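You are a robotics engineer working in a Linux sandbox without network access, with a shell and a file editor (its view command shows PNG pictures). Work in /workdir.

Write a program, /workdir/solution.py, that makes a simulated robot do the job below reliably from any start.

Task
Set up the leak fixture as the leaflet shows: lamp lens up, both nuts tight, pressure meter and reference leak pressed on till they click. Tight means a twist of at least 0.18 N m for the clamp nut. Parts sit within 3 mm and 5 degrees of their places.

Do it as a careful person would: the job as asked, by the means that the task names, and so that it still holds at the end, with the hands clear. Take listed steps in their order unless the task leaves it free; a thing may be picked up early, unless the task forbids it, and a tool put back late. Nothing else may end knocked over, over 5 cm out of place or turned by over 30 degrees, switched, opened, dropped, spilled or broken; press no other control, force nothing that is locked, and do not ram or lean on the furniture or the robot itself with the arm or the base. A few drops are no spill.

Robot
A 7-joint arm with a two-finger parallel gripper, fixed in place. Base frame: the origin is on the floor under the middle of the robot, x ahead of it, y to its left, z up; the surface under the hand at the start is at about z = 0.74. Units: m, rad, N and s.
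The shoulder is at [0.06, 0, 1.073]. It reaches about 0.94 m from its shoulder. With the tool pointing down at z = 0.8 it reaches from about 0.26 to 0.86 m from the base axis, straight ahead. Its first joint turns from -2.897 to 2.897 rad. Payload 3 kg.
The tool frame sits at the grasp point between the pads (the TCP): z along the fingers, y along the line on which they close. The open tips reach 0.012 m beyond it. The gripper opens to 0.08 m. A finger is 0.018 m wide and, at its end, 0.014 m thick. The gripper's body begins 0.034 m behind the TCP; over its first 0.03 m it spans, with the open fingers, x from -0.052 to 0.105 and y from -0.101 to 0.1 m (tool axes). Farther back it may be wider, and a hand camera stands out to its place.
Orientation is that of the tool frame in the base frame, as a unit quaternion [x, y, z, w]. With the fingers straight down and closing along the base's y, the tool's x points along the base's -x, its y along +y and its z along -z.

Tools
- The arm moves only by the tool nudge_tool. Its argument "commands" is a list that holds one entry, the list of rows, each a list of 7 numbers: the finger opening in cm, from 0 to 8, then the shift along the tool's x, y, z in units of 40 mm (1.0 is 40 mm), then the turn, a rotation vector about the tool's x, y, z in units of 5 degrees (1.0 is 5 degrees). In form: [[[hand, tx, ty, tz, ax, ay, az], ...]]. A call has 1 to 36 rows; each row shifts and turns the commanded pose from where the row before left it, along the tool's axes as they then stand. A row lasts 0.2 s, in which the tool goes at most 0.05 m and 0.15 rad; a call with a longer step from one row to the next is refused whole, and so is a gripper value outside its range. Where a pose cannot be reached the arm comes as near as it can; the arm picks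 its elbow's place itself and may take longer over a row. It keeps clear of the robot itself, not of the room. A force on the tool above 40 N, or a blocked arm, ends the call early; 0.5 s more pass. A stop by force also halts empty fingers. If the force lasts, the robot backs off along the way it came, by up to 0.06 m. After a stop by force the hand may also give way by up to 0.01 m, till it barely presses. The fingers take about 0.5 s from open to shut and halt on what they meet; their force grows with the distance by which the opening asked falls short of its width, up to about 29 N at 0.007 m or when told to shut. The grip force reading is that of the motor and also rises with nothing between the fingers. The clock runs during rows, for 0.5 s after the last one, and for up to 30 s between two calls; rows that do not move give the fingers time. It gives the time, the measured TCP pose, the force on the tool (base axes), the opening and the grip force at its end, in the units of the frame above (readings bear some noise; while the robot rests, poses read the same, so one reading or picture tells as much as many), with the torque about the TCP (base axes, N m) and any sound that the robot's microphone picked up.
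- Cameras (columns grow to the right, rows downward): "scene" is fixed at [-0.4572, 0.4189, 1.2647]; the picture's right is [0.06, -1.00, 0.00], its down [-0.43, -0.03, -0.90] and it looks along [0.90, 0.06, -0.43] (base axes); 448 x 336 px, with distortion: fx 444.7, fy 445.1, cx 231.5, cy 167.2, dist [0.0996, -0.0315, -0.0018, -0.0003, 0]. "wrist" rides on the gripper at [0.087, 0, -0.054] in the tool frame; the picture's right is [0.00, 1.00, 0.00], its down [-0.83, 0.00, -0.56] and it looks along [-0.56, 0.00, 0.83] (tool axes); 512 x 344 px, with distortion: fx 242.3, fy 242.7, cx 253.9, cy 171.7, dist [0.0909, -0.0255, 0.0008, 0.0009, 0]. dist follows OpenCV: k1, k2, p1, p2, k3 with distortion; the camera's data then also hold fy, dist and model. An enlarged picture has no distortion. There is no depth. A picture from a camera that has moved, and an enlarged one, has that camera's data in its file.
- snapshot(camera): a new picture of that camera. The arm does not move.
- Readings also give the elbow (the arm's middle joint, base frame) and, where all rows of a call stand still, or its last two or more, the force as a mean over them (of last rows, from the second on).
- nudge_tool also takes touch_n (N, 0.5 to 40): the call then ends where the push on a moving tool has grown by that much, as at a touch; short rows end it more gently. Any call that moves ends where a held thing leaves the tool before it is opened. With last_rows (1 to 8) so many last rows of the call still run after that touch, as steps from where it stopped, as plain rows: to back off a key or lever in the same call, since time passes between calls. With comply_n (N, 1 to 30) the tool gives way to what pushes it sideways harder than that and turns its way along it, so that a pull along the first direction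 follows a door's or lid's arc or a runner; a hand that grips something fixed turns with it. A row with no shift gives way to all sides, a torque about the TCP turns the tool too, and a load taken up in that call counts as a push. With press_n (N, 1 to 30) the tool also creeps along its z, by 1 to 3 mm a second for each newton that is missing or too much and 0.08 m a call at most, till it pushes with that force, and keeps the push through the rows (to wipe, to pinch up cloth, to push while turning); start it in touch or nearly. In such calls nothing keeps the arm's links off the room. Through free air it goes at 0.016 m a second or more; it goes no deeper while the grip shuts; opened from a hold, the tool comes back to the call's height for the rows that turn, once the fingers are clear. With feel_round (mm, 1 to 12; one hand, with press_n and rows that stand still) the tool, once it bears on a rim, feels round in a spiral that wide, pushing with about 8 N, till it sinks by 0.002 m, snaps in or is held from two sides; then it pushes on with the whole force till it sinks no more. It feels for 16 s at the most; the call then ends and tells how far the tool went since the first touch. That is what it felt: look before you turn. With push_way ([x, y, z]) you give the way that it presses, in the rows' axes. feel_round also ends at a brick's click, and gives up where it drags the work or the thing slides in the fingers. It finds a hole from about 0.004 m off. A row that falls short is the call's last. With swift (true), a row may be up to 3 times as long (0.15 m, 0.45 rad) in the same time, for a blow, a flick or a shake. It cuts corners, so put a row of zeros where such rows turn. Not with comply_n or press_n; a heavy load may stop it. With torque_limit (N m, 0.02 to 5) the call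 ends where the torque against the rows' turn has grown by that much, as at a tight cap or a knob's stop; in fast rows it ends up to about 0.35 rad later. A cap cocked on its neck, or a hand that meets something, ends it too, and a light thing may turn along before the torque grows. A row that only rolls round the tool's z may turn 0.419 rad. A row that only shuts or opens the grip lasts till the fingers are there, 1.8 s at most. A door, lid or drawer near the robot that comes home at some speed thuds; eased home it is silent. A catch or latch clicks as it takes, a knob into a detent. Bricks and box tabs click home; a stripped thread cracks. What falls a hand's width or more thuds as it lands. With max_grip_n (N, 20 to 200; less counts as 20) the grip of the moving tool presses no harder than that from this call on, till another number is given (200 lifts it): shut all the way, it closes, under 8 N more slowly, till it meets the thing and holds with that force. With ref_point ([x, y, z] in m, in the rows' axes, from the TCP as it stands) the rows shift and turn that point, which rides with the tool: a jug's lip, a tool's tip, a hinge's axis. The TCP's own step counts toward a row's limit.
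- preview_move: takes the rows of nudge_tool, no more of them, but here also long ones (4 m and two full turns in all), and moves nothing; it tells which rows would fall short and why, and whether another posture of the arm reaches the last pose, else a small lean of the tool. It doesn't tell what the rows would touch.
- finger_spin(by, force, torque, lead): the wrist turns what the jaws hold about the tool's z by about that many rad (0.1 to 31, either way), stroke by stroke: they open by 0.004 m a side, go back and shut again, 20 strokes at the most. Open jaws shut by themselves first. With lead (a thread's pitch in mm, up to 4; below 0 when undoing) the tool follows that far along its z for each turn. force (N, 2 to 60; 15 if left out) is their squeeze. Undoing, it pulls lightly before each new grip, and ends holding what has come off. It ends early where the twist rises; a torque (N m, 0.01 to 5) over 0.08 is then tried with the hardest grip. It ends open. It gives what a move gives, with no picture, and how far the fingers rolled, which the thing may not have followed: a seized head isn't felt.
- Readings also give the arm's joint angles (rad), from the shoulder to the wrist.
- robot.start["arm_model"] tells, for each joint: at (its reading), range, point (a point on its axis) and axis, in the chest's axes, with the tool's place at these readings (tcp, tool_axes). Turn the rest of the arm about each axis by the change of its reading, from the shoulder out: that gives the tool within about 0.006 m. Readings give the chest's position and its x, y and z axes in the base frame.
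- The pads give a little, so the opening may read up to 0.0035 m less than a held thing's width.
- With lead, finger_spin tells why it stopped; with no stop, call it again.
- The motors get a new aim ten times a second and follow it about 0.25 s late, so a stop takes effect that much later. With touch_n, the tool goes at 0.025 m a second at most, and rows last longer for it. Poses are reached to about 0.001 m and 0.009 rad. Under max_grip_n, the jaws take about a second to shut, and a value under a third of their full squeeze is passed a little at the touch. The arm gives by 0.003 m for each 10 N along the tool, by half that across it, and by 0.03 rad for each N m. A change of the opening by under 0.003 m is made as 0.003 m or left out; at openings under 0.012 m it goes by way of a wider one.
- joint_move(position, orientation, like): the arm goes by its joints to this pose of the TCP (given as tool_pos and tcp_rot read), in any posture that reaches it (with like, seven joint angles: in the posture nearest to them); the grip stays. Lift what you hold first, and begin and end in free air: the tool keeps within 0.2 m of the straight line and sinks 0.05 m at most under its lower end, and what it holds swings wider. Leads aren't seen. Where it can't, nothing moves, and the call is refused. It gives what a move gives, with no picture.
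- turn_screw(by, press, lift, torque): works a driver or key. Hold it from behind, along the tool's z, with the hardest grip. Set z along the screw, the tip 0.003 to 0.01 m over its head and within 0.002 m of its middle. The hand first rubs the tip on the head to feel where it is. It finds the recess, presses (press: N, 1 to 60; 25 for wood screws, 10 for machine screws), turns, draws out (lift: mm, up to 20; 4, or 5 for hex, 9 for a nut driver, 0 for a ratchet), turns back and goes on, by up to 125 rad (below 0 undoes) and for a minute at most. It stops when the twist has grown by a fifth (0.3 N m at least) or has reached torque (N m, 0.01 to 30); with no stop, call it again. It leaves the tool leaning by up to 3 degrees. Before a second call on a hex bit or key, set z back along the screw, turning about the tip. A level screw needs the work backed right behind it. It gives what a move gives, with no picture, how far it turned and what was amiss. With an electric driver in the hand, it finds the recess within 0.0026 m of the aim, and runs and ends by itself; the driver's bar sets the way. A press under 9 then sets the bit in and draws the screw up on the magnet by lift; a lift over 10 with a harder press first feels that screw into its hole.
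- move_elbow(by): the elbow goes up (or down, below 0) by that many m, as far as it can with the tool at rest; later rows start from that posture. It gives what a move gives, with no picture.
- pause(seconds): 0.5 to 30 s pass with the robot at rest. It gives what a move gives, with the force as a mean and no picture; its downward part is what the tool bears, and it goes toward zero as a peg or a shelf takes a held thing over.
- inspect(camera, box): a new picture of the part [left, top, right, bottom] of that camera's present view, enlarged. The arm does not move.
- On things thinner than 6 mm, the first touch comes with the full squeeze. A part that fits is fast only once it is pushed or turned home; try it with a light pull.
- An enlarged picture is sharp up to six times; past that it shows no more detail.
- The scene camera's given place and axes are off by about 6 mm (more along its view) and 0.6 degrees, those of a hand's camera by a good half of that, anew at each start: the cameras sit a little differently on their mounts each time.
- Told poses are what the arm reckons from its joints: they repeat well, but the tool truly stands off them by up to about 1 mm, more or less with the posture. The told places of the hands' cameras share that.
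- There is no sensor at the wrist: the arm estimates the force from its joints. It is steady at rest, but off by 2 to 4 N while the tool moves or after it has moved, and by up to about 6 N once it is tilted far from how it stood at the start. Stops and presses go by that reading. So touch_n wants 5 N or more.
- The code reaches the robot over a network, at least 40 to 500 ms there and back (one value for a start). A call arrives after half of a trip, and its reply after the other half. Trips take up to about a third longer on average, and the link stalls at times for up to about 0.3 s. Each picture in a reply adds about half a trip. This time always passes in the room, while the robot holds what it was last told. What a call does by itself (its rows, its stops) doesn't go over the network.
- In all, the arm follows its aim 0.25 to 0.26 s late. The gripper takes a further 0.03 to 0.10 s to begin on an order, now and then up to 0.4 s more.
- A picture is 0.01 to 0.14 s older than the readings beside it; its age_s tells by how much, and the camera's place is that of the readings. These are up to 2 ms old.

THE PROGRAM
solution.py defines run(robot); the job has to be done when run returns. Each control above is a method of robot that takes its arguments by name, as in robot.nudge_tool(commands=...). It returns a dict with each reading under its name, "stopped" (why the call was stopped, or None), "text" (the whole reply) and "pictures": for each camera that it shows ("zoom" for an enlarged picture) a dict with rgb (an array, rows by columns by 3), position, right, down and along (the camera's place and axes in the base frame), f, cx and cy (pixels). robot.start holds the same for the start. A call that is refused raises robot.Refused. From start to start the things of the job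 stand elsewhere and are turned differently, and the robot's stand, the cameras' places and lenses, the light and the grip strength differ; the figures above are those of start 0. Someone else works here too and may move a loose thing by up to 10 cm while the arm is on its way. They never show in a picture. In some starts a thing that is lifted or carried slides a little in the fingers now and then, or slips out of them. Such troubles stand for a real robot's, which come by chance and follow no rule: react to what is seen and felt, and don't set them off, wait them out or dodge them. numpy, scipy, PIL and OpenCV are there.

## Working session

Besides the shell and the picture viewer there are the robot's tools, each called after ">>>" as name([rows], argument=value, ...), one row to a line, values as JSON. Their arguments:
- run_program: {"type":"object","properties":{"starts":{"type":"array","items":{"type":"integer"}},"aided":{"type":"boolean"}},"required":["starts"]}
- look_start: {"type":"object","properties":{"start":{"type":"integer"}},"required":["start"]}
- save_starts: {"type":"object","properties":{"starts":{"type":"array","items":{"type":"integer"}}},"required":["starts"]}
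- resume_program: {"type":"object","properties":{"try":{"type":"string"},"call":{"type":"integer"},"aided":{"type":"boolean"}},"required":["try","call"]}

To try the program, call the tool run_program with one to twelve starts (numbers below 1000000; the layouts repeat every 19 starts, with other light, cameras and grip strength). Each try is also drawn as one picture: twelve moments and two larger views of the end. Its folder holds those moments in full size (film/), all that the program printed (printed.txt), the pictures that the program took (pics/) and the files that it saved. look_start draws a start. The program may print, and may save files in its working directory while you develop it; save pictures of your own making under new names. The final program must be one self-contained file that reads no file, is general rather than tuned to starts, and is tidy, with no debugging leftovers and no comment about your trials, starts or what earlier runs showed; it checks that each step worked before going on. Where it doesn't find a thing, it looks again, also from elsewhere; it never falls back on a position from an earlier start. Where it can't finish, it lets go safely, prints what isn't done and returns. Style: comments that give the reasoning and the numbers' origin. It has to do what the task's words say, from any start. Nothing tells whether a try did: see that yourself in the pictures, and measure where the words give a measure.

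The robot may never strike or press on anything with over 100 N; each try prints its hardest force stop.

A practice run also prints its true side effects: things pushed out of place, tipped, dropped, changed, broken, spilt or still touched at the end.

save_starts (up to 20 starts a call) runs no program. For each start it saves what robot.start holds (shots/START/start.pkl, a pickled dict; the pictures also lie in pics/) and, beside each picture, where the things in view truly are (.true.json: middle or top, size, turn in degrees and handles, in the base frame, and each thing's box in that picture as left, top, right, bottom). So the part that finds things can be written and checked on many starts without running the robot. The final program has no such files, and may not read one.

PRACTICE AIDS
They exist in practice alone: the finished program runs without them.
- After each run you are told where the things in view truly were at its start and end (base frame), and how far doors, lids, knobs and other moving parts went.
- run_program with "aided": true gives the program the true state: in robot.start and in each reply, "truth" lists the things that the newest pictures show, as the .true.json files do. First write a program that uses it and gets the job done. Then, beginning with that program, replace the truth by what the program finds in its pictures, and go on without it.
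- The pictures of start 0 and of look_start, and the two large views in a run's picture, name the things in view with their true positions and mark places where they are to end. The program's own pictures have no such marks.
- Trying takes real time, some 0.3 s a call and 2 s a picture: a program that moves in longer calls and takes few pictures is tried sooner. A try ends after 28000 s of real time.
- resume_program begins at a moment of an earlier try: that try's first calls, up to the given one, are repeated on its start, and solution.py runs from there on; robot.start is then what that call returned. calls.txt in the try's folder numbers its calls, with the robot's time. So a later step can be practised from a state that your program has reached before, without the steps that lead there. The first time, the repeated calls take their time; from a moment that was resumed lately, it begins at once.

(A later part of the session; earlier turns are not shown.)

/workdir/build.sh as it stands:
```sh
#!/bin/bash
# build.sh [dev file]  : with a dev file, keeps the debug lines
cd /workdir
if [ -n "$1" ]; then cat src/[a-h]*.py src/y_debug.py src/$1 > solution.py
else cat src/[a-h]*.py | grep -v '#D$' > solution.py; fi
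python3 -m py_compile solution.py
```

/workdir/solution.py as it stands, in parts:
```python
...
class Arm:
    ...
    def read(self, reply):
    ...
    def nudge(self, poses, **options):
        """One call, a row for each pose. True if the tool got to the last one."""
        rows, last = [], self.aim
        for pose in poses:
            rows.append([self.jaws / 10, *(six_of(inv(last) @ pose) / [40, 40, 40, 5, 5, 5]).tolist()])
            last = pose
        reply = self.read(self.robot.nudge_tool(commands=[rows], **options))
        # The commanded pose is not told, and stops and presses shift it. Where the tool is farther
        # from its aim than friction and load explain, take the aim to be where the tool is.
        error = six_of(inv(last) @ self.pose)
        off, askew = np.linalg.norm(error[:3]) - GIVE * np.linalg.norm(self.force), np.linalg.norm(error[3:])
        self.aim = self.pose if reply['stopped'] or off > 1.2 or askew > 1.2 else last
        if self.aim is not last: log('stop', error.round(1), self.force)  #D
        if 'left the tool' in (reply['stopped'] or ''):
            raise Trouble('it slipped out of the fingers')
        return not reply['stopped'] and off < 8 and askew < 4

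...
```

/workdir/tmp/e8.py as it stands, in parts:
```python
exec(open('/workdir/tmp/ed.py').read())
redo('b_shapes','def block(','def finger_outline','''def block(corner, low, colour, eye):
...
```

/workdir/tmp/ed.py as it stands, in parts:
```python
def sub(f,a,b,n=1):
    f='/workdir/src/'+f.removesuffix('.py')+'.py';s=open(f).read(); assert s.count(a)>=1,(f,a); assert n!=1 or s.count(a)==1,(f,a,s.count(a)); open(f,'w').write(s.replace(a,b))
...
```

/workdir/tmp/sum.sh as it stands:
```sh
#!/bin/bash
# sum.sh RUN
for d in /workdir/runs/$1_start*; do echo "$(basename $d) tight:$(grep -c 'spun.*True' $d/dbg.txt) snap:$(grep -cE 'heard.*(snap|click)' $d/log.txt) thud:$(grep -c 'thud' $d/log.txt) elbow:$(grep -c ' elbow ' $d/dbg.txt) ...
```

>>> run_program(starts=[117,118,119,120,121,122,123,124,125,126,127,128])

```text
start 117: the program ran to its end; ended at 714 s after 294 calls; force stops 0; side effects: none; picture: runs/068_start117/film.png
truly, at the start (base frame, m): nylon nest middle [0.435, 0.562, 0.758], turned 105.0 degrees; seal ring middle [0.341, 0.476, 0.755], turned 159.0 degrees; deck lamp middle [0.638, 0.524, 0.757], turned 95.0 degrees; test bell middle [0.342, 0.7, 0.755], turned -1.0 degrees; clamp bar middle [0.448, 0.191, 0.747], turned -113.0 degrees; pressure meter middle [0.708, 0.251, 0.759], turned -64.0 degrees; reference leak middle [0.776, 0.021, 0.751], turned 136.0 degrees; clamp nut middle [0.695, 0.471, 0.75], turned -168.0 degrees; clamp nut middle [0.779, 0.228, 0.75], turned 172.0 degrees; seal rest middle [0.341, 0.476, 0.746], turned 69.0 degrees
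truly, at the end (base frame, m): nylon nest middle [0.612, 0.4, 0.778], turned 135.0 degrees; seal ring middle [0.612, 0.4, 0.788], turned 81.0 degrees; deck lamp middle [0.611, 0.4, 0.792], turned 83.0 degrees; test bell middle [0.612, 0.399, 0.806], turned -62.0 degrees; clamp bar middle [0.612, 0.401, 0.829], turned 135.0 degrees; pressure meter middle [0.518, 0.419, 0.788], turned 124.0 degrees; reference leak middle [0.631, 0.306, 0.79], turned -42.0 degrees; clamp nut middle [0.661, 0.35, 0.846], turned 1.0 degrees; clamp nut middle [0.562, 0.449, 0.846], turned 169.0 degrees
The fixture is set up.

start 118: the program ran to its end; ended at 717 s after 290 calls; force stops 0; side effects: none; picture: runs/068_start118/film.png
truly, at the start (base frame, m): nylon nest middle [0.481, 0.523, 0.758], turned -77.0 degrees; seal ring middle [0.251, 0.525, 0.755], turned 147.0 degrees; deck lamp middle [0.683, 0.497, 0.757], turned -112.0 degrees; test bell middle [0.403, 0.709, 0.755], turned 107.0 degrees; clamp bar middle [0.825, 0.28, 0.747], turned 141.0 degrees; pressure meter middle [0.775, 0.224, 0.759], turned 35.0 degrees; reference leak middle [0.529, 0.201, 0.751], turned -50.0 degrees; clamp nut middle [0.794, 0.036, 0.75], turned 90.0 degrees; clamp nut middle [0.699, 0.254, 0.75], turned -169.0 degrees
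truly, at the end (base frame, m): nylon nest middle [0.612, 0.4, 0.778], turned -45.0 degrees; seal ring middle [0.611, 0.401, 0.788], turned 90.0 degrees; deck lamp middle [0.611, 0.401, 0.792], turned 135.0 degrees; test bell middle [0.612, 0.401, 0.806], turned 54.0 degrees; clamp bar middle [0.611, 0.4, 0.829], turned 135.0 degrees; pressure meter middle [0.518, 0.419, 0.788], turned 135.0 degrees; reference leak middle [0.631, 0.306, 0.79], turned -63.0 degrees; clamp nut middle [0.562, 0.449, 0.846], turned 124.0 degrees; clamp nut middle [0.661, 0.35, 0.846], turned -148.0 degrees
fit the reference leak: it has to be taken another way
The fixture is set up.

start 119: the program ran to its end; ended at 870 s after 299 calls; force stops 0; side effects: none; picture: runs/068_start119/film.png
truly, at the start (base frame, m): nylon nest middle [0.477, 0.686, 0.758], turned -26.0 degrees; seal ring middle [0.273, 0.516, 0.755], turned 108.0 degrees; deck lamp middle [0.422, 0.542, 0.757], turned 156.0 degrees; test bell middle [0.61, 0.566, 0.755], turned -77.0 degrees; clamp bar middle [0.804, 0.37, 0.747], turned -65.0 degrees; pressure meter middle [0.631, 0.207, 0.759], turned 153.0 degrees; reference leak middle [0.793, 0.055, 0.751], turned 177.0 degrees; clamp nut middle [0.715, 0.231, 0.75], turned 0.0 degrees; clamp nut middle [0.698, 0.485, 0.75], turned -120.0 degrees
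truly, at the end (base frame, m): nylon nest middle [0.577, 0.435, 0.778], turned -45.0 degrees; seal ring middle [0.577, 0.436, 0.788], turned 85.0 degrees; deck lamp middle [0.576, 0.435, 0.792], turned 127.0 degrees; test bell middle [0.577, 0.435, 0.806], turned -90.0 degrees; clamp bar middle [0.577, 0.435, 0.829], turned -45.0 degrees; pressure meter middle [0.483, 0.455, 0.788], turned -44.0 degrees; reference leak middle [0.596, 0.342, 0.79], turned -43.0 degrees; clamp nut middle [0.527, 0.484, 0.846], turned -3.0 degrees; clamp nut middle [0.626, 0.385, 0.846], turned 19.0 degrees
The fixture is set up.

start 120: the program ran to its end; ended at 807 s after 291 calls; force stops 0; side effects: none; picture: runs/068_start120/film.png
truly, at the start (base frame, m): nylon nest middle [0.303, 0.601, 0.758], turned -30.0 degrees; seal ring middle [0.228, 0.778, 0.755], turned 128.0 degrees; deck lamp middle [0.447, 0.702, 0.757], turned 107.0 degrees; test bell middle [0.571, 0.652, 0.755], turned -127.0 degrees; clamp bar middle [0.745, 0.277, 0.747], turned -71.0 degrees; pressure meter middle [0.436, 0.342, 0.759], turned 19.0 degrees; reference leak middle [0.644, 0.497, 0.751], turned -43.0 degrees; clamp nut middle [0.697, 0.517, 0.75], turned 170.0 degrees; clamp nut middle [0.606, 0.319, 0.75], turned 100.0 degrees
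truly, at the end (base frame, m): nylon nest middle [0.506, 0.505, 0.778], turned -45.0 degrees; seal ring middle [0.506, 0.505, 0.788], turned -166.0 degrees; deck lamp middle [0.506, 0.504, 0.792], turned 166.0 degrees; test bell middle [0.505, 0.505, 0.806], turned -51.0 degrees; clamp bar middle [0.506, 0.505, 0.829], turned -45.0 degrees; pressure meter middle [0.412, 0.525, 0.788], turned 166.0 degrees; reference leak middle [0.525, 0.412, 0.79], turned -43.0 degrees; clamp nut middle [0.555, 0.456, 0.846], turned 145.0 degrees; clamp nut middle [0.456, 0.555, 0.846], turned 96.0 degrees
The fixture is set up.

start 121: the program ran to its end; ended at 822 s after 289 calls; force stops 0; side effects: none; picture: runs/068_start121/film.png
truly, at the start (base frame, m): nylon nest middle [0.598, 0.676, 0.758], turned -37.0 degrees; seal ring middle [0.339, 0.506, 0.755], turned 125.0 degrees; deck lamp middle [0.411, 0.395, 0.757], turned 3.0 degrees; test bell middle [0.471, 0.495, 0.755], turned 176.0 degrees; clamp bar middle [0.822, 0.123, 0.747], turned -108.0 degrees; pressure meter middle [0.669, 0.43, 0.759], turned -41.0 degrees; reference leak middle [0.551, 0.164, 0.751], turned -172.0 degrees; clamp nut middle [0.573, 0.514, 0.75], turned 106.0 degrees; clamp nut middle [0.719, 0.171, 0.75], turned -2.0 degrees
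truly, at the end (base frame, m): nylon nest middle [0.647, 0.364, 0.778], turned -45.0 degrees; seal ring middle [0.648, 0.365, 0.788], turned 88.0 degrees; deck lamp middle [0.646, 0.365, 0.792], turned -41.0 degrees; test bell middle [0.647, 0.365, 0.806], turned 162.0 degrees; clamp bar middle [0.647, 0.365, 0.829], turned 135.0 degrees; pressure meter middle [0.554, 0.384, 0.788], turned 74.0 degrees; reference leak middle [0.667, 0.271, 0.79], turned -55.0 degrees; clamp nut middle [0.697, 0.315, 0.846], turned 44.0 degrees; clamp nut middle [0.598, 0.414, 0.846], turned -6.0 degrees
The fixture is set up.

start 122: the program ran to its end; ended at 835 s after 302 calls; force stops 0; side effects: none; picture: runs/068_start122/film.png
truly, at the start (base frame, m): nylon nest middle [0.282, 0.563, 0.758], turned 15.0 degrees; seal ring middle [0.344, 0.679, 0.755], turned 113.0 degrees; deck lamp middle [0.475, 0.64, 0.757], turned -58.0 degrees; test bell middle [0.617, 0.535, 0.755], turned 78.0 degrees; clamp bar middle [0.763, 0.35, 0.747], turned 94.0 degrees; pressure meter middle [0.553, 0.248, 0.759], turned 168.0 degrees; reference leak middle [0.829, 0.13, 0.751], turned 34.0 degrees; clamp nut middle [0.496, 0.343, 0.75], turned -162.0 degrees; clamp nut middle [0.683, 0.453, 0.75], turned -174.0 degrees
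truly, at the end (base frame, m): nylon nest middle [0.541, 0.471, 0.778], turned -45.0 degrees; seal ring middle [0.541, 0.471, 0.788], turned -178.0 degrees; deck lamp middle [0.54, 0.471, 0.792], turned -110.0 degrees; test bell middle [0.541, 0.47, 0.806], turned -110.0 degrees; clamp bar middle [0.54, 0.47, 0.829], turned -45.0 degrees; pressure meter middle [0.448, 0.49, 0.788], turned -36.0 degrees; reference leak middle [0.561, 0.377, 0.79], turned -64.0 degrees; clamp nut middle [0.59, 0.421, 0.846], turned 150.0 degrees; clamp nut middle [0.491, 0.52, 0.846], turned 145.0 degrees
The fixture is set up.

start 123: the program ran to its end; ended at 748 s after 281 calls; force stops 0; side effects: none; picture: runs/068_start123/film.png
truly, at the start (base frame, m): nylon nest middle [0.2, 0.648, 0.758], turned -83.0 degrees; seal ring middle [0.18, 0.784, 0.755], turned 167.0 degrees; deck lamp middle [0.321, 0.746, 0.757], turned 149.0 degrees; test bell middle [0.533, 0.671, 0.755], turned -103.0 degrees; clamp bar middle [0.679, 0.237, 0.747], turned -116.0 degrees; pressure meter middle [0.518, 0.33, 0.759], turned 40.0 degrees; reference leak middle [0.618, 0.383, 0.751], turned 59.0 degrees; clamp nut middle [0.457, 0.299, 0.75], turned 175.0 degrees; clamp nut middle [0.36, 0.398, 0.75], turned -97.0 degrees
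truly, at the end (base frame, m): nylon nest middle [0.435, 0.576, 0.778], turned -45.0 degrees; seal ring middle [0.435, 0.576, 0.788], turned -139.0 degrees; deck lamp middle [0.435, 0.575, 0.792], turned 170.0 degrees; test bell middle [0.435, 0.576, 0.806], turned 141.0 degrees; clamp bar middle [0.436, 0.576, 0.829], turned -45.0 degrees; pressure meter middle [0.342, 0.596, 0.788], turned 179.0 degrees; reference leak middle [0.455, 0.483, 0.79], turned -39.0 degrees; clamp nut middle [0.385, 0.626, 0.846], turned 168.0 degrees; clamp nut middle [0.484, 0.527, 0.846], turned -121.0 degrees
The fixture is set up.

start 124: the program ran to its end; ended at 1060 s after 415 calls; force stops 0; side effects: none; picture: runs/068_start124/film.png
truly, at the start (base frame, m): nylon nest middle [0.62, 0.551, 0.758], turned -22.0 degrees; seal ring middle [0.421, 0.666, 0.755], turned 101.0 degrees; deck lamp middle [0.249, 0.578, 0.757], turned -25.0 degrees; test bell middle [0.391, 0.446, 0.755], turned 143.0 degrees; clamp bar middle [0.873, 0.092, 0.747], turned 11.0 degrees; pressure meter middle [0.552, 0.163, 0.759], turned 22.0 degrees; reference leak middle [0.727, 0.19, 0.751], turned 142.0 degrees; clamp nut middle [0.777, 0.363, 0.75], turned -99.0 degrees; clamp nut middle [0.705, 0.125, 0.75], turned -139.0 degrees
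truly, at the end (base frame, m): nylon nest middle [0.612, 0.4, 0.778], turned -45.0 degrees; seal ring middle [0.612, 0.4, 0.788], turned -173.0 degrees; deck lamp middle [0.611, 0.401, 0.792], turned -86.0 degrees; test bell middle [0.612, 0.401, 0.806], turned 113.0 degrees; clamp bar middle [0.612, 0.399, 0.829], turned 135.0 degrees; pressure meter middle [0.518, 0.419, 0.788], turned -134.0 degrees; reference leak middle [0.631, 0.306, 0.79], turned -19.0 degrees; clamp nut middle [0.661, 0.35, 0.846], turned -128.0 degrees; clamp nut middle [0.562, 0.449, 0.846], turned -128.0 degrees
fit the pressure meter: it is not where it was
fit the pressure meter: it slipped out of the fingers
fit the pressure meter: it slipped out of the fingers
fit the reference leak: it sits badly in the fingers
The fixture is set up.

start 125: the program ran to its end; ended at 915 s after 386 calls; force stops 0; side effects: none; picture: runs/068_start125/film.png
truly, at the start (base frame, m): nylon nest middle [0.225, 0.494, 0.758], turned 98.0 degrees; seal ring middle [0.09, 0.712, 0.755], turned 146.0 degrees; deck lamp middle [-0.002, 0.774, 0.757], turned 79.0 degrees; test bell middle [0.077, 0.841, 0.755], turned 133.0 degrees; clamp bar middle [0.666, 0.467, 0.747], turned -140.0 degrees; pressure meter middle [0.455, 0.379, 0.759], turned -48.0 degrees; reference leak middle [0.542, 0.543, 0.751], turned 142.0 degrees; clamp nut middle [0.741, 0.441, 0.75], turned -24.0 degrees; clamp nut middle [0.416, 0.453, 0.75], turned 91.0 degrees
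truly, at the end (base frame, m): nylon nest middle [0.364, 0.647, 0.778], turned 135.0 degrees; seal ring middle [0.364, 0.648, 0.788], turned -174.0 degrees; deck lamp middle [0.364, 0.646, 0.792], turned 74.0 degrees; test bell middle [0.364, 0.647, 0.806], turned 143.0 degrees; clamp bar middle [0.364, 0.646, 0.829], turned -45.0 degrees; pressure meter middle [0.271, 0.667, 0.788], turned 93.0 degrees; reference leak middle [0.384, 0.554, 0.79], turned -63.0 degrees; clamp nut middle [0.414, 0.598, 0.846], turned -22.0 degrees; clamp nut middle [0.315, 0.696, 0.846], turned 45.0 degrees
fit the nut on the blue side: it slipped out of the fingers
fit the pressure meter: it slipped out of the fingers
fit the pressure meter: it slipped out of the fingers
fit the pressure meter: it slipped out of the fingers
The fixture is set up.

start 126: the program ran to its end; ended at 928 s after 412 calls; force stops 1, the hardest at 40 N; side effects: none; picture: runs/068_start126/film.png
truly, at the start (base frame, m): nylon nest middle [0.237, 0.509, 0.758], turned -103.0 degrees; seal ring middle [0.303, 0.826, 0.755], turned 138.0 degrees; deck lamp middle [0.416, 0.324, 0.757], turned 111.0 degrees; test bell middle [0.332, 0.619, 0.755], turned 64.0 degrees; clamp bar middle [0.672, 0.335, 0.747], turned 130.0 degrees; pressure meter middle [0.754, 0.398, 0.759], turned 131.0 degrees; reference leak middle [0.699, 0.512, 0.751], turned -12.0 degrees; clamp nut middle [0.627, 0.282, 0.75], turned 141.0 degrees; clamp nut middle [0.688, 0.436, 0.75], turned 68.0 degrees
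truly, at the end (base frame, m): nylon nest middle [0.506, 0.506, 0.778], turned 135.0 degrees; seal ring middle [0.506, 0.506, 0.788], turned -124.0 degrees; deck lamp middle [0.505, 0.505, 0.792], turned -32.0 degrees; test bell middle [0.506, 0.505, 0.806], turned 75.0 degrees; clamp bar middle [0.506, 0.505, 0.829], turned -46.0 degrees; pressure meter middle [0.412, 0.525, 0.788], turned 56.0 degrees; reference leak middle [0.525, 0.412, 0.79], turned -63.0 degrees; clamp nut middle [0.456, 0.555, 0.846], turned 147.0 degrees; clamp nut middle [0.555, 0.456, 0.846], turned 61.0 degrees
fit the nest: it is not where it was
fit the nest: it slipped out of the fingers
fit the lamp: it slipped out of the fingers
fit the pressure meter: it slipped out of the fingers
The fixture is set up.

start 127: the program ran to its end; ended at 764 s after 311 calls; force stops 0; side effects: none; picture: runs/068_start127/film.png
truly, at the start (base frame, m): nylon nest middle [0.385, 0.378, 0.758], turned -163.0 degrees; seal ring middle [0.183, 0.633, 0.755], turned 170.0 degrees; deck lamp middle [0.402, 0.602, 0.757], turned -60.0 degrees; test bell middle [0.34, 0.773, 0.755], turned 47.0 degrees; clamp bar middle [0.848, 0.348, 0.747], turned -24.0 degrees; pressure meter middle [0.762, 0.151, 0.759], turned -147.0 degrees; reference leak middle [0.555, 0.137, 0.751], turned 177.0 degrees; clamp nut middle [0.428, 0.249, 0.75], turned -179.0 degrees; clamp nut middle [0.679, 0.195, 0.75], turned -75.0 degrees
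truly, at the end (base frame, m): nylon nest middle [0.541, 0.471, 0.778], turned 135.0 degrees; seal ring middle [0.542, 0.47, 0.788], turned -172.0 degrees; deck lamp middle [0.541, 0.47, 0.792], turned -56.0 degrees; test bell middle [0.542, 0.47, 0.806], turned 79.0 degrees; clamp bar middle [0.541, 0.471, 0.829], turned 135.0 degrees; pressure meter middle [0.448, 0.49, 0.788], turned 31.0 degrees; reference leak middle [0.561, 0.377, 0.79], turned -42.0 degrees; clamp nut middle [0.59, 0.421, 0.846], turned 172.0 degrees; clamp nut middle [0.491, 0.52, 0.846], turned -64.0 degrees
The fixture is set up.

start 128: the program ran to its end; ended at 771 s after 300 calls; force stops 0; side effects: none; picture: runs/068_start128/film.png
truly, at the start (base frame, m): nylon nest middle [0.406, 0.564, 0.758], turned 24.0 degrees; seal ring middle [0.304, 0.676, 0.755], turned 131.0 degrees; deck lamp middle [0.639, 0.516, 0.757], turned -40.0 degrees; test bell middle [0.49, 0.655, 0.755], turned 75.0 degrees; clamp bar middle [0.517, 0.267, 0.747], turned 124.0 degrees; pressure meter middle [0.416, 0.374, 0.759], turned -22.0 degrees; reference leak middle [0.734, 0.467, 0.751], turned -125.0 degrees; clamp nut middle [0.781, 0.421, 0.75], turned 122.0 degrees; clamp nut middle [0.643, 0.278, 0.75], turned -139.0 degrees; seal rest middle [0.304, 0.676, 0.746], turned 41.0 degrees
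truly, at the end (base frame, m): nylon nest middle [0.577, 0.435, 0.778], turned -45.0 degrees; seal ring middle [0.577, 0.435, 0.788], turned 81.0 degrees; deck lamp middle [0.576, 0.435, 0.792], turned -76.0 degrees; test bell middle [0.577, 0.434, 0.806], turned 22.0 degrees; clamp bar middle [0.576, 0.435, 0.829], turned -45.0 degrees; pressure meter middle [0.483, 0.455, 0.788], turned 109.0 degrees; reference leak middle [0.596, 0.342, 0.79], turned -18.0 degrees; clamp nut middle [0.626, 0.385, 0.846], turned 61.0 degrees; clamp nut middle [0.527, 0.484, 0.846], turned -90.0 degrees
The fixture is set up.
```

```bash
cd /workdir; tmp/sum.sh 068; grep -n 'stopped' runs/068_start126/log.txt | cut -c1-330; grep -v ' fixture ' runs/068_start126/dbg.txt | cut -c1-150 | head -50
```

```text
068_start117 tight:3 snap:2 thud:0 elbow:2/0 aside: drawn:0 ins:9 minfix:0.67 0.68 minplaced:0.82 0.83 mingauge:0.87 0.88 
068_start118 tight:3 snap:2 thud:0 elbow:1/1 aside: drawn:0 ins:9 minfix:0.76 0.78 minplaced:0.89 0.92 mingauge:0.86 0.95 
068_start119 tight:3 snap:2 thud:0 elbow:1/0 aside:0, drawn:0 ins:9 minfix:0.74 0.87 minplaced:0.89 0.9 mingauge:0.88 0.94 
068_start120 tight:3 snap:2 thud:0 elbow:3/0 aside: drawn:0 ins:9 minfix:0.68 0.69 minplaced:0.9 0.93 mingauge:0.83 0.92 
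068_start121 tight:3 snap:2 thud:0 elbow:3/0 aside:0, drawn:0 ins:9 minfix:0.72 0.76 minplaced:0.81 0.89 mingauge:0.93 0.97 
068_start122 tight:3 snap:2 thud:0 elbow:2/0 aside:91, drawn:0 ins:9 minfix:0.71 0.82 minplaced:0.87 0.88 mingauge:0.88 0.92 
068_start123 tight:3 snap:2 thud:0 elbow:3/0 aside: drawn:0 ins:9 minfix:0.75 0.84 minplaced:0.78 0.94 mingauge:0.91 0.92 
068_start124 tight:3 snap:2 thud:0 elbow:9/0 aside:falls,falls,91, drawn:0 ins:11 minfix:0.0 0.65 minplaced:0.87 0.9 mingauge:0.0 0.75 
068_start125 tight:3 snap:2 thud:0 elbow:7/0 aside:falls,falls,falls,91, drawn:0 ins:9 minfix:0.68 0.75 minplaced:0.0 0.79 mingauge:0.87 0.91 
068_start126 tight:3 snap:2 thud:0 elbow:7/0 aside:0,falls,91, drawn:0 ins:9 minfix:0.55 0.74 minplaced:0.0 0.18 mingauge:0.19 0.41 
068_start127 tight:3 snap:2 thud:0 elbow:5/0 aside:0, drawn:0 ins:9 minfix:0.73 0.78 minplaced:0.83 0.92 mingauge:0.89 0.93 
068_start128 tight:3 snap:2 thud:0 elbow:0/0 aside:91, drawn:0 ins:10 minfix:0.74 0.84 minplaced:0.9 0.92 mingauge:0.77 0.9 
48:  62.8 #44 nudge_tool {} 26 -> 64.9 0.0224 0.2 [-0.9, 0.8, -0.1] [-0.01, 0.02, 0.08] Q 1.45 0.52 -0.13 2.03 0.12 0.6 0.51 EQ stopped in row 5: the held thing left the tool; the commanded pose is now the measured one
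60:  73.5 #50 nudge_tool {'touch_n': 6} 9 -> 74.8 0.0 17.9 [0.4, 0.5, 3.4] [-0.2, 0.07, 0.18] Q 1.34 0.64 0.02 1.93 -0.01 0.56 -0.03 EQ stopped in row 4: the force on the tool changed by as much as was asked; the commanded pose now lies on the row's line, as far along as the tool got
158: 183.3 #125 nudge_tool {} 15 -> 186.2 0.0 19.2 [-0.5, 1.1, 0.5] [-0.2, -0.03, 0.0] Q 0.95 0.5 -0.13 2.05 0.1 0.6 -0.39 EQ stopped in row 9: the held thing left the tool; the commanded pose is now the measured one
190: 222.4 #151 nudge_tool {'touch_n': 6} 9 -> 224.8 0.0409 25.6 [-0.2, 2.2, -0.4] [-0.07, 0.01, -0.05] Q 0.91 1.05 -0.42 1.38 0.34 1.81 -0.14 EQ stopped in row 9: the force on the tool changed by as much as was asked; the commanded pose now lies on the row's line, as far along as the tool got
226: 257.7 #180 nudge_tool {'press_n': 9, 'push_way': [-0.004575439730004972, -0.0016275301540213238, 0.999988208178914], 'comply_n': 5} 14 -> 260.7 0.0411 25.9 [-1.1, -0.3, -0.4] [0.06, 0.05, 0.24] Q 1.08 0.75 -0.26 1.69 0.26 0.73 -0.76 EQ stopped in row 12: the force on the tool passed its limit at 40 N (the readings are from 
379: 528.4 #290 finger_spin {'by': 31, 'force': 15, 'torque': 0.3, 'lead': 1.25}  -> 565.1 0.0482 0.2 [0.3, 1.1, -0.3] [-0.09, 0.15, 0.02] Q 0.52 0.74 0.5 1.66 -0.44 0.86 -1.0 EQ fingers rolled: 3.63 | strokes: 6 | stopped: the twist at the wrist rose to the torque asked for
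380: 565.1 spun 3.63 True -0.4 0.98 fingers rolled: 3.63 | strokes: 6 | stopped: the twist at the wrist rose to the torque asked for
408: 725.1 #315 finger_spin {'by': 31, 'force': 15, 'torque': 0.3, 'lead': 1.25}  -> 749.6 0.0477 0.0 [0.2, 1.6, -0.3] [-0.16, 0.09, 0.24] Q 0.46 0.68 0.33 1.71 -0.28 0.81 -0.39 EQ fingers rolled: 2.164 | strokes: 4 | stopped: the twist at the wrist rose to the torque asked for
409: 749.6 spun 2.164 True 0.1 0.98 fingers rolled: 2.164 | strokes: 4 | stopped: the twist at the wrist rose to the torque asked for
417: 755.9 #322 finger_spin {'by': 31, 'force': 15, 'torque': 0.3, 'lead': 1.25}  -> 768.0 0.0486 0.1 [-0.3, 1.7, 0.6] [-0.03, -0.1, 0.21] Q 0.73 0.69 0.25 1.66 -0.22 0.82 0.36 EQ fingers rolled: 0.035 | strokes: 2 | stopped: the twist at the wrist rose to the torque asked for
418: 768.0 spun 0.035 True -0.1 0.98 fingers rolled: 0.035 | strokes: 2 | stopped: the twist at the wrist rose to the torque asked for
435: 785.3 #336 nudge_tool {} 27 -> 787.8 0.0 18.0 [-1.3, -0.4, 1.2] [0.11, -0.05, 0.11] Q 0.37 1.07 0.34 1.11 -0.65 0.95 -1.75 EQ stopped in row 4: the held thing left the tool; the commanded pose is now the measured one
496: 867.7 #380 nudge_tool {'touch_n': 6} 9 -> 869.8 0.0209 26.0 [-1.3, -1.9, 1.9] [0.18, 0.01, 0.35] Q 0.71 0.86 -0.14 1.72 -0.12 0.36 0.74 EQ stopped in row 7: the force on the tool changed by as much as was asked; the commanded pose now lies on the row's line, as far along as the tool got
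  31.0 plan nest True (0, 140, 0) 0 2 r 537
  37.2 elbow [ 0.826  0.33  -0.562  1.445  0.152  1.628 -0.105]
  42.8 gauge nest [ 3.9 12.7 -0.2  0.   0.  -0.6] 0.41
  42.8 TROUBLE it is not where it was
  50.1 plan nest True (0, 140, 0) 0 2 r 598
  55.8 gauge nest [ 0.9 -0.5 -0.1  0.   0.   0.1] 0.96
  61.6 closed 49.5 26.2 [-0.2  0.2  0.9]
  64.9 TROUBLE it slipped out of the fingers
  64.9 aside 0 
  68.0 hold 0.55 [0. 0. 0. 0. 0. 0.]
  78.5 gauge nest [-14.5   8.1   0.3   0.    0.    1.2] 0.19
  82.5 PLACED nest [ 0.  0.  0.  0.  0. -0.] 0.0
  91.1 plan nest True (0, 40, 0) 0 2 r 601
 101.4 gauge nest [ 1.6 -0.4 -1.   0.   0.   0. ] 0.96
 109.2 closed 49.5 25.4 [-0.6  2.3  0.8]
 123.2 in [ 0.3  0.5  0.1 -0.   0.  -0. ] [-2.1 -2.1 10.7]
 127.2 PLACED nest [-0.1  0.7  0.3 -0.1  0.   0.1] 0.97
 127.2 plan seal ring True (-1, 22, np.float64(4.507378613577146)) 0.0 33 r 860
 137.2 gauge seal ring [2.  1.2 0.4 0.  0.  0. ] 0.95
 146.9 closed 4.2 26.2 [ 0.1 -2.2  2.4]
 156.1 hold 0.6 [ 4.2  0.7  1.8  0.2  7.2 -0.1]
 163.5 hook 5.1 [ 0.7 -1.2 10.3 -5.3  0.1 -0.2]
 166.9 PLACED seal ring [ 0.9 -0.6  1.1 -0.1  1.1  0. ] 0.95
 166.9 plan lamp True (0, 0, 0) 0 3 r 480
 170.8 elbow [ 0.504  0.641  0.291  1.656  0.471  0.86  -1.974]
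 175.7 gauge lamp [ 1.2  0.8 -0.6  0.   0.   0. ] 1.0
 182.1 closed 41.4 25.9 [1.2 0.3 1.8]
 186.2 TROUBLE it slipped out of the fingers
 189.4 PLACED lamp [-0.8  0.6  0.1 -0.2  0.1  0. ] 0.18
 194.4 plan lamp False (30, 180, 0) 0 16 r 480
 202.3 gauge lamp [ 0.7  0.3  0.8 -0.   0.   0. ] 0.91
 208.2 closed 41.1 25.9 [-0.1  0.9  4.1]
 209.5 aside 2 falls
 231.5 PLACED lamp [-0.8  0.6  0.4 -0.   0.1  0. ] 0.19
 236.2 plan lamp True (0, 0, 0) 0 3 r 499
 241.4 elbow [ 1.274  0.321 -0.515  1.449  0.14   1.623 -0.093]
 245.1 gauge lamp [ 1.4  0.5 -0.7  0.   0.   0. ] 1.0
 250.6 closed 41.1 26.4 [-0.3 -1.8  0.4]
 262.9 in [-0.   0.5  1.9 -0.2 -0.   0.3] [-1.5 -1.2  8.6]
 266.9 PLACED lamp [-0.3  0.9  0.1  0.   0.  -0. ] 1.0
 266.9 plan bell True (0, 0, 0) 0 6 r 675
 271.5 gauge bell [1.6 1.1 0.2 0.  0.  0. ] 0.96
 277.2 closed 57.2 26.1 [-0.7  0.4  1.8]
 288.1 in [-0.3 -0.6  0.6  0.1 -0.3 -0. ] [-1.2 -3.1 11.1]
 292.3 PLACED bell [-0.5 -0.5  0.5  0.1  0.1  0.1] 0.92
 292.3 plan bar True (0, 180, 0) 0 17 r 696
 298.2 gauge bar [-1.4 -1.1  0.   0.   0.   0. ] 0.98
 303.4 closed 23.8 25.8 [-1.  -1.6  1.6]
 307.8 elbow [ 0.674  0.792 -0.204  1.585  0.206  0.782  1.253]
 317.6 hold 0.84 [ 0.2  0.   3.9 -0.2  0.5  0.2]
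```

```bash
cd /workdir && awk '$1>=250 && $1<267' runs/068_start126/log.txt | sed 's/push_way[^]]*]//' | cut -c1-520; grep -l 'passed its limit' runs/06[1-8]*/log.txt runs/05*/log.txt runs/047*/log.txt
```

```text
 250.6 closed 41.1 26.4 [-0.3 -1.8  0.4]
 250.6 #173 nudge_tool {} 3 -> 251.8 0.0411 26.5 [-1.1, -0.8, -0.8] [0.27, -0.04, -0.08] Q 1.08 0.48 -0.39 2.35 0.49 0.39 -0.43 EQ 
 251.8 hold [-0.67 -0.05 33.61] [-0.53 -0.6   0.25 -0.09 -0.18  0.01] 0.88 41.1
 251.8 travel [ 84  84  84 123 111]
 251.8 #175 nudge_tool {} 16 -> 256.1 0.0411 25.7 [-1.1, -0.2, 0.7] [-0.01, 0.01, -0.01] Q 1.09 0.69 -0.28 1.7 0.26 0.78 -0.77 EQ 
 256.1 hold [-0.68  0.03 33.59] [ 0.    0.02 -0.02 -0.12 -0.02 -0.  ] 0.94 41.1
 256.1 fixture [-0.35  0.07  0.1  -0.06 -0.34  0.02] 0.93
 256.1 #178 nudge_tool {} 3 -> 257.7 0.0411 26.0 [-0.7, 0.5, 0.5] [-0.05, 0.15, 0.08] Q 1.09 0.71 -0.27 1.7 0.26 0.77 -0.76 EQ 
 257.7 line_up [ 0.14 -0.12  0.4 ]
 257.7 free [-0.7  0.5  0.5]
 257.7 #180 nudge_tool {'press_n': 9, ', 'comply_n': 5} 14 -> 260.7 0.0411 25.9 [-1.1, -0.3, -0.4] [0.06, 0.05, 0.24] Q 1.08 0.75 -0.26 1.69 0.26 0.73 -0.76 EQ stopped in row 12: the force on the tool passed its limit at 40 N (the readings are from after the stop); the commanded pose is now the measured one
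 260.7 stop [-0.1  0.6 22.7  0.1 -0.1 -0.4] [-1.1 -0.3 -0.4]
 260.7 #181 nudge_tool {'press_n': 9, ', 'comply_n': 5} 8 -> 262.9 0.0411 25.8 [-1.5, -1.2, 8.6] [0.01, 0.13, 0.18] Q 1.08 0.75 -0.26 1.69 0.26 0.73 -0.76 EQ 
 262.9 hold [-0.01 -0.03 33.3 ] [ 0.54 -0.01 -0.3   0.1   0.28  0.  ] 0.91 41.1
 262.9 in [-0.   0.5  1.9 -0.2 -0.   0.3] [-1.5 -1.2  8.6]
 262.9 #183 nudge_tool {} 1 -> 263.9 0.0411 25.8 [-0.5, 0.4, 3.6] [0.03, 0.17, 0.14] Q 1.08 0.75 -0.25 1.69 0.26 0.73 -0.76 EQ 
 263.9 #184 nudge_tool {} 1 -> 265.3 0.0521 0.1 [-1.2, 0.0, -0.5] [0.05, 0.04, 0.14] Q 1.08 0.75 -0.26 1.69 0.26 0.73 -0.76 EQ 
 265.3 #185 nudge_tool {} 5 -> 266.9 0.0521 0.1 [-0.3, -0.2, 0.6] [-0.01, 0.0, 0.01] Q 1.09 0.67 -0.27 1.71 0.23 0.79 -0.74 EQ 
 266.9 stop [ 1.1  0.5  2.7 -0.   0.2 -0.1] [-0.3 -0.2  0.6]
 266.9 PLACED lamp [-0.3  0.9  0.1  0.   0.  -0. ] 1.0
 266.9 CHECKPOINT 4 186
 266.9 plan bell True (0, 0, 0) 0 6 r 675
 266.9 travel [112 141 145 102]
 266.9 #187 nudge_tool {} 10 -> 271.5 0.0722 0.1 [0.3, -0.3, 0.5] [0.14, 0.14, 0.03] Q 1.38 0.74 -0.25 1.69 0.24 0.75 -0.2 EQ 
runs/067_start107/log.txt
runs/068_start126/log.txt
```

```bash
cd /workdir && awk '$1>690' runs/068_start124/dbg.txt | cut -c1-150; echo; awk '$1>620' runs/068_start125/dbg.txt | grep -v elbow | cut -c1-150
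```

```text
 709.1 spun 0.663 True 0.1 0.9 fingers rolled: 0.663 | strokes: 2 | stopped: the twist at the wrist rose to the torque asked for
 711.6 plan pressure meter True (-15, 0, 0) 0 9 r 518
 717.0 gauge pressure meter [12.   4.  -0.4  0.   0.   0. ] 0.0
 717.0 TROUBLE it is not where it was
 741.7 plan pressure meter True (-15, 0, 0) 0 9 r 437
 748.4 gauge pressure meter [-0.  -0.7  4.   0.   0.  -0. ] 0.83
 756.8 closed 37.2 35.8 [0.5 0.4 1.2]
 760.7 TROUBLE it slipped out of the fingers
 764.8 plan pressure meter True (-15, 0, 0) 0 9 r 437
 771.0 gauge pressure meter [ 0.7 -0.5  3.3  0.   0.  -0. ] 0.75
 779.4 closed 37.2 36.1 [ 1.1 -1.5  0.3]
 788.1 TROUBLE it slipped out of the fingers
 793.8 plan pressure meter False (25, 0, 0) 0 160 r 579
 800.7 gauge pressure meter [-0.8 -1.  -1.6  0.  -0.   0. ] 0.97
 808.4 closed 36.8 35.7 [ 2.1 -1.1 -1.9]
 809.8 aside 101 falls
 833.8 elbow [ 1.093  0.426 -0.339  2.217 -0.925  1.058 -0.627]
 839.5 plan pressure meter False (15, 180, 0) 0 7 r 501
 845.4 gauge pressure meter [ 0.8  0.5  2.  -0.4 -0.   0.1] 0.93
 853.4 closed 36.4 36.0 [ 0.  -0.2  0.3]
 854.8 hold 0.9 [ 1.  -0.6 -2.6 -0.  -2.8 -0. ]
 854.8 aside 1 falls
 865.5 hold 0.88 [-2.7  0.1  3.5 -0.   2.7 -0. ]
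 878.4 plan pressure meter True (-15, 0, 0) 0 9 r 500
 884.7 elbow [ 1.168 -0.168 -0.585  2.225 -0.089  1.272  0.082]
 887.6 gauge pressure meter [ 1.  -0.5  0.   0.   0.   0. ] 0.81
 894.9 closed 36.8 35.7 [ 0.3 -1.   2.7]
 900.5 elbow [ 0.911  0.398 -0.353  2.185  0.192  0.853 -0.103]
 910.2 fixture [ 0.91 -0.3   0.33 -0.15 -0.2   0.04] 0.72
 917.9 in [-0.5 -0.7  1.1  0.1 -0.2 -0.4] [ 0.9 -2.7 10.4]
 920.5 pressed [-0.3 -4.1 23.8] True
 925.1 PLACED pressure meter [-0.4 -0.6  1.2 -1.1 -0.  -0.4] 0.9
 925.1 plan reference leak True (-45, 0, 0) 0 28 r 692
 934.8 gauge reference leak [-1.5  1.1 -3.4  0.3 -0.   0. ] 1.0
 942.8 closed 20.8 36.2 [ 0.7 -0.9  0.7]
 948.6 elbow [ 0.428  0.719 -0.073  1.777 -1.312  0.639 -0.993]
 956.4 hold 0.7 [ 2.   0.5 -2.7 -0.1  5.   0.1]
 956.4 fixture [ 0.13 -1.65  0.23 -0.25 -0.12 -0.16] 0.65
 963.1 hold 0.55 [ 0.  0.  0. -0.  0. -0.]
 963.1 in [ 3.3 -0.4 11.6  0.1 -0.5 -0.4] [ 3.4  2.9 10.6]
 966.4 hold 0.55 [ 0. -0.  0.  0.  0.  0.]
 966.4 TROUBLE it sits badly in the fingers
 966.4 aside 91 
 987.5 hold 0.8 [-2.  -0.6  3.1 -0.4  2.5  0.4]
 996.9 gauge reference leak [-1.2 -4.3  0.8 -0.6 -0.  -0. ] 1.0
 996.9 plan reference leak True (25, 180, 0) 0 16 r 556
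1004.0 elbow [-0.11   0.52   0.354  2.014  0.585  0.953  0.834]
1011.3 gauge reference leak [ 0.8 -1.3  1.1 -0.2  0.  -0. ] 0.91
1019.3 closed 19.6 35.9 [ 2.5  0.9 -2.8]
1025.2 elbow [-0.091  0.532  0.398  2.101  0.351  0.7   -2.133]
1036.7 fixture [-1.11  2.13  0.15  0.1   0.18 -0.03] 0.85
1044.5 in [0.2 0.3 0.4 0.5 0.6 0. ] [-0.5 -0.7 13. ]
1047.0 pressed [-2.7 -3.6 24.2] True
1051.5 PLACED reference leak [-0.1  0.1 -1.   0.7 -0.1 -0. ] 0.95

 653.2 spun 2.601 True 0.1 0.95 fingers rolled: 2.601 | strokes: 4 | stopped: the twist at the wrist rose to the torque asked for
 661.3 fixture [-0.24  0.77  0.19 -0.02  0.01  0.18] 0.88
 677.4 spun 0.017 True -0.0 0.95 fingers rolled: 0.017 | strokes: 2 | stopped: the twist at the wrist rose to the torque asked for
 679.5 plan pressure meter True (-15, 0, 0) 0 8 r 548
 684.7 gauge pressure meter [-0.7 -0.9 -0.6  0.   0.   0. ] 0.93
 690.4 closed 37.1 34.2 [ 1.4 -0.9  0.8]
 695.0 TROUBLE it slipped out of the fingers
 699.0 plan pressure meter False (25, 0, 0) 0 161 r 619
 705.8 gauge pressure meter [-0.5  0.7 -0.2 -0.  -0.  -0. ] 0.95
 712.3 closed 36.8 33.9 [ 1.9 -3.3  1.4]
 713.6 aside 101 falls
 718.1 TROUBLE it slipped out of the fingers
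 726.8 plan pressure meter False (25, 0, 0) 0 162 r 618
 734.1 gauge pressure meter [-0.2  0.3 -0.4 -0.   0.  -0. ] 0.93
 740.6 closed 36.6 33.5 [ 3.1 -3.1 -1.3]
 741.9 aside 101 falls
 766.1 plan pressure meter False (15, 180, 0) 0 5 r 601
 769.7 gauge pressure meter [-2.9  0.7  1.1  1.2  0.  -0.4] 0.87
 775.9 closed 37.0 33.9 [ 0.9 -2.3  0.7]
 777.2 hold 0.85 [-0.3 -0.8  0.5 -0.1  3.  -0.1]
 777.2 aside 1 falls
 779.1 TROUBLE it slipped out of the fingers
 783.4 plan pressure meter True (-15, 0, 0) 0 8 r 595
 788.0 gauge pressure meter [ 0.1  0.  -0.4  0.   0.   0. ] 0.92
 794.3 closed 37.1 33.5 [ 2.3 -1.8  3.2]
 806.0 fixture [-1.05 -1.27 -0.55  0.01  0.22 -0.14] 0.68
 812.3 in [-0.2 -0.   1.5  0.4 -0.1  0.1] [ 1.4 -6.2 12.9]
 814.5 pressed [ 2.3 -6.  22.1] True
 819.1 PLACED pressure meter [-0.5  0.4  2.2 -0.  -0.5 -0.1] 0.79
 819.1 plan reference leak False (0, 0, 0) 0 2 r 726
 827.9 gauge reference leak [ 0.3  0.5 -0.2  0.  -0.   0. ] 0.93
 833.7 closed 20.8 33.8 [ 0.7 -3.2  1.5]
 835.0 aside 91 
 851.7 gauge reference leak [-0.7  3.7  0.7  0.3 -0.   0. ] 0.95
 851.7 plan reference leak True (25, 180, 0) 0 20 r 682
 863.0 gauge reference leak [-0.2  0.3 -0.3  0.1  0.   0. ] 0.91
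 868.9 closed 19.5 34.2 [ 0.  -1.5  2.1]
 893.2 fixture [ 1.27 -0.45 -0.06  0.02  0.1   0.01] 0.9
 899.4 in [0.  0.8 0.8 0.  0.5 0.3] [-1.1 -3.1  9.7]
 901.6 pressed [-2.7 -7.1 24.3] True
 906.2 PLACED reference leak [ 0.1  0.  -0.1 -0.  -0.4  0. ] 0.95
```

```bash
cd /workdir && cp -r src src_old9 && cat tmp/ed.py && cat > tmp/e22.py <<'EOF'
exec(open('/workdir/tmp/ed.py').read())
sub('e_arm', """        if 'left the tool' in (reply['stopped'] or ''):
""", """        if 'left the tool' in (reply['stopped'] or ''):
            self.read(self.robot.pause(seconds=1.0))  # the opening tells nothing till the jaws have come to rest
""")
EOF
python3 tmp/e22.py && ./build.sh && wc solution.py && awk 'length>120' solution.py; grep -nE 'dbg\(|log\(|#D|snap\(|open\(|pickle' solution.py; cat src/b_solids.py | grep -v '#D$'
```

```text
def sub(f,a,b,n=1):
    f='/workdir/src/'+f.removesuffix('.py')+'.py';s=open(f).read(); assert s.count(a)>=1,(f,a); assert n!=1 or s.count(a)==1,(f,a,s.count(a)); open(f,'w').write(s.replace(a,b))
def redo(f,start,end,new):
    f='/workdir/src/'+f.removesuffix('.py')+'.py';s=open(f).read();assert s.count(start)==1,(start,s.count(start));i=s.index(start);j=s.index(end,i+len(start)) if end else len(s);open(f,'w').write(s[:i]+new+s[j:])
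  1988  13457 103633 solution.py


# ---------------------------------------------------------------------------
# Solids, for keeping clear of things, and the table of parts.
# ---------------------------------------------------------------------------

class Solid:
    """A box or an upright cylinder, with points every 5 mm along its edges."""

    def __init__(self, low, high, is_round=False, pose=np.eye(4)):
        low, high = np.array(low, float), np.array(high, float)
        self.pose, self.half = pose @ shift(*(low + high) / 2), np.abs(high - low) / 2
        self.rounding = self.half[0] if is_round else 0.0
        if is_round:
            plan = np.array([heading(angle) for angle in range(0, 360, 30)]) * self.half
        else:
            plan = np.array([[1, 1, 0], [-1, 1, 0], [-1, -1, 0], [1, -1, 0]]) * self.half
        foot, top = plan - UP * self.half, plan + UP * self.half
        ends = [*zip(foot, top), *zip(foot, np.roll(foot, 1, 0)), *zip(top, np.roll(top, 1, 0))]
        self.cloud = np.vstack([np.linspace(a, b, int(np.linalg.norm(b - a) / 5) + 2)[:-1] for a, b in ends])

    def at(self, pose):
        other = copy.copy(self)
        other.pose = pose @ self.pose
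        return other

    def points(self):
        return apply(self.pose, self.cloud)

    def grown(self, margin):
        return apply(self.pose, self.cloud * (1 + margin / self.half))

    def distances(self, points):
        """Below zero inside."""
        beyond = np.abs((points - self.pose[:3, 3]) @ self.pose[:3, :3]) - self.half
        side = np.hypot((beyond[..., 0] + self.rounding).clip(0), (beyond[..., 1] + self.rounding).clip(0))
        side += np.minimum(beyond[..., :2].max(-1) + self.rounding, 0) - self.rounding
        return np.hypot(side.clip(0), beyond[..., 2].clip(0)) + np.minimum(np.maximum(side, beyond[..., 2]), 0)

    def distance(self, points):
        return self.distances(points).min()


def cylinder(radius, low, high, x=0.0, y=0.0, pose=np.eye(4)):
    return Solid((x - radius, y - radius, low), (x + radius, y + radius, high), True, pose)


def placed(solids, pose):
    return [solid.at(pose) for solid in solids]


def surround(solids, margin):
    return np.vstack([solid.grown(margin) for solid in solids])


def lowest(solids):
    return min(solid.points()[:, 2].min() for solid in solids)


def clearance(moving, standing, enough):
    """The least distance between two sets of solids, told up to `enough`."""
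    least = enough
    for a, b in itertools.product(moving, standing):
        if np.linalg.norm(a.pose[:3, 3] - b.pose[:3, 3]) < np.linalg.norm(a.half) + np.linalg.norm(b.half) + least:
            least = min(least, a.distance(b.points()), b.distance(a.points()))
    return least


def hidden(points, eye, solids):
    """For each point, whether one of the solids stands within 120 mm of it on the way to the eye."""
    reach = np.minimum(np.geomspace(2.5, 120, 30), np.linalg.norm(eye - points, axis=1)[:, None])
    rays = points[:, None] + reach[..., None] * unit(eye - points)[:, None]
    near = [solid for solid in solids if solid.distance(points) < 120]
    return np.any([solid.distances(rays).min(1) < 0 for solid in near] + [np.zeros(len(points), bool)], 0)


def unhidden(outline, pose, solids):
    """The outline of a thing at about this pose, less what the solids hide of it."""
    solids = placed([solid for solid in solids if solid.distance(pose[None, :3, 3]) < 150], inv(pose))

    def seen(eye):
        rows = outline(eye)
        return rows[~hidden(rows[:, :3], eye, solids)]
    return seen


def finger_boxes(narrow, wide):
    """The room that the fingers take between two openings, as pairs of corners in the tool frame: the tips,
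    18 by 14 mm by the robot's description, and the wider arms behind them."""
    boxes = []
    for side in (1, -1):
        boxes.append([[-9, side * narrow / 2, -7], [9, side * (wide / 2 + 14.5), 12]])
        boxes.append([[-11, side * (narrow / 2 + 8), -36], [11, side * (wide / 2 + 26), -5]])
    return np.sort(np.array(boxes, float), axis=1)


def fingers(narrow, wide):
    return [Solid(*box) for box in finger_boxes(narrow, wide)]


# In the tool frame, measured on the scene camera's pictures: the gripper's body, the black box on
# it, the camera and its stalk, and the last link.
HAND = [Solid((-22, -101, -60), (22, 101, -34)), Solid((-33, -103, -105), (33, 103, -60)),
        Solid((-52, -18, -82), (-28, 18, -41)),
        Solid((-15, -14, -28), (15, 14, 1), pose=shift(86.7, 0, -53.3) @ turn(y=-34.2)),
        Solid((-31, -10, -9), (31, 10, 9), pose=shift(55, 0, -80) @ turn(y=-20)),
        cylinder(62, -260, -105)]
# The two links of the wrist, about the point 207 mm behind the TCP; x points back toward the shoulder.
WRIST = [cylinder(60, -135, 135, pose=shift(x=88) @ turn(x=90))]

# The plate and the brass fitting behind it; on each side a post, its stud, a dowel, a port and its nipple.
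FIXTURE = [Solid((-110, -78, 0), (110, 44, PLATE_TOP)), Solid((-7, 44, 3), (7, 62, 17))] + [
    cylinder(radius, low, high, side * x, y) for side in (1, -1) for radius, low, high, x, y in (
        (9, PLATE_TOP, BAR_SEAT, POST_X, 0), (5, BAR_SEAT, STUD_TOP, POST_X, 0), (3, PLATE_TOP, DOWEL_TOP, 35, 0),
        (11, PLATE_TOP, PORT_TOP, PORT_X, PORT_Y), (4.5, PORT_TOP, NIPPLE_TOP, PORT_X, PORT_Y))]
LEAFLET, LEAFLET_LEAN = [Solid((-212, 0, 0), (212, 10, 295))], 25.0
SEAL_REST = [Solid((-35, -15, 0), (35, 15, REST_HEIGHT))]


@dataclass(eq=False)
class Kind:
    """A kind of part. Its sizes are those of its outline, and its rests follow from them."""
    name: str
    outline: object
    solids: list
    colours: tuple   # what shows of it from above ...
    area: float      # ... over about so many mm^2
    level: float     # ... at about this height over the mat
    span: float      # its least width seen from above
    period: float    # it looks the same after this turn about its z; 0 if it is round
    width: float     # between the pads
    waist: float     # the pads' middle along its z
    rests: tuple     # its pose from the point on the mat under it: as it is laid out, then as it may fall


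def toppled(tilt, middle, height, spin=0.0):
    """A rest in which a part leans by `tilt`, and the point `middle` along its z is `height` over the mat."""
    return shift(z=height) @ turn(y=tilt) @ shift(z=-middle) @ turn(z=spin)


UPRIGHT = np.eye(4)
# A waist leaves the fingertips 2 mm over whatever is beside the part when it is home; only the lamp is
# held deeper, and slides the last of the way. The nest is held by its collar, the soft ring by its wall.
NEST = Kind('nest', nest_outline, [Solid((-44, -29, 0), (44, 29, NEST_DECK)), cylinder(24.9, NEST_DECK, NEST_TOP)],
            ('cream',), area=5100, level=15, span=50, period=180, width=49.8, waist=32.5,
            rests=(UPRIGHT, toppled(90, 12.7, 44), toppled(90, 12.7, 29, 90), toppled(180, 18.5, 18.5)))
RING = Kind('seal ring', ring_outline, [cylinder(29.4, 0, RING_HEIGHT)],
            ('orange',), area=700, level=16, span=59, period=0, width=4.0, waist=1.5,
            rests=(shift(z=REST_HEIGHT), UPRIGHT, toppled(21, 0, 10.5), toppled(33, 0, 16)))
LAMP = Kind('lamp', lamp_outline, [cylinder(20.9, 0, 34)],
            ('grey', 'black', 'cream'), area=1400, level=19, span=36, period=0, width=41.8, waist=25.0,
            rests=(UPRIGHT, toppled(90, 17, 21), toppled(180, 17, 17)))
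BELL = Kind('bell', bell_outline, [cylinder(29, 0, 24.6), cylinder(12, 24.6, 30)],
            ('grey',), area=2600, level=14, span=45, period=0, width=58.0, waist=13.0,
            rests=(UPRIGHT, toppled(90, 12.6, 29), toppled(180, 15, 11)))
BAR = Kind('bar', bar_outline, [Solid((-86, -12, 0), (86, 12, 14))],
           ('blue',), area=4000, level=7, span=24, period=180, width=24.0, waist=7.0,
           rests=(UPRIGHT, toppled(90, 7, 12, 90)))
NUT = Kind('nut', nut_outline, [cylinder(9, 0, 6.4), cylinder(15.9, 6.4, 20)],
           ('yellow',), area=750, level=13, span=26, period=20, width=31.5, waist=11.0,
           rests=(UPRIGHT, toppled(38, 10, 13), toppled(90, 10, 16), toppled(180, 10, 10)))
METER = Kind('pressure meter', meter_outline, [cylinder(11, 0, 22), cylinder(19, 22, 39)],
             ('grey', 'blue'), area=1100, level=28, span=28, period=0, width=38.0, waist=28.0,
             rests=(UPRIGHT, toppled(71, 19.5, 16.6), toppled(180, 19.5, 19.5)))
LEAK = Kind('reference leak', leak_outline, [cylinder(11, 0, 44)],
            ('red',), area=850, level=11, span=21, period=0, width=21.5, waist=21.0,
            rests=(toppled(91.3, 20, 10.85), UPRIGHT))
KINDS = (NEST, RING, LAMP, BELL, BAR, NUT, METER, LEAK)
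```

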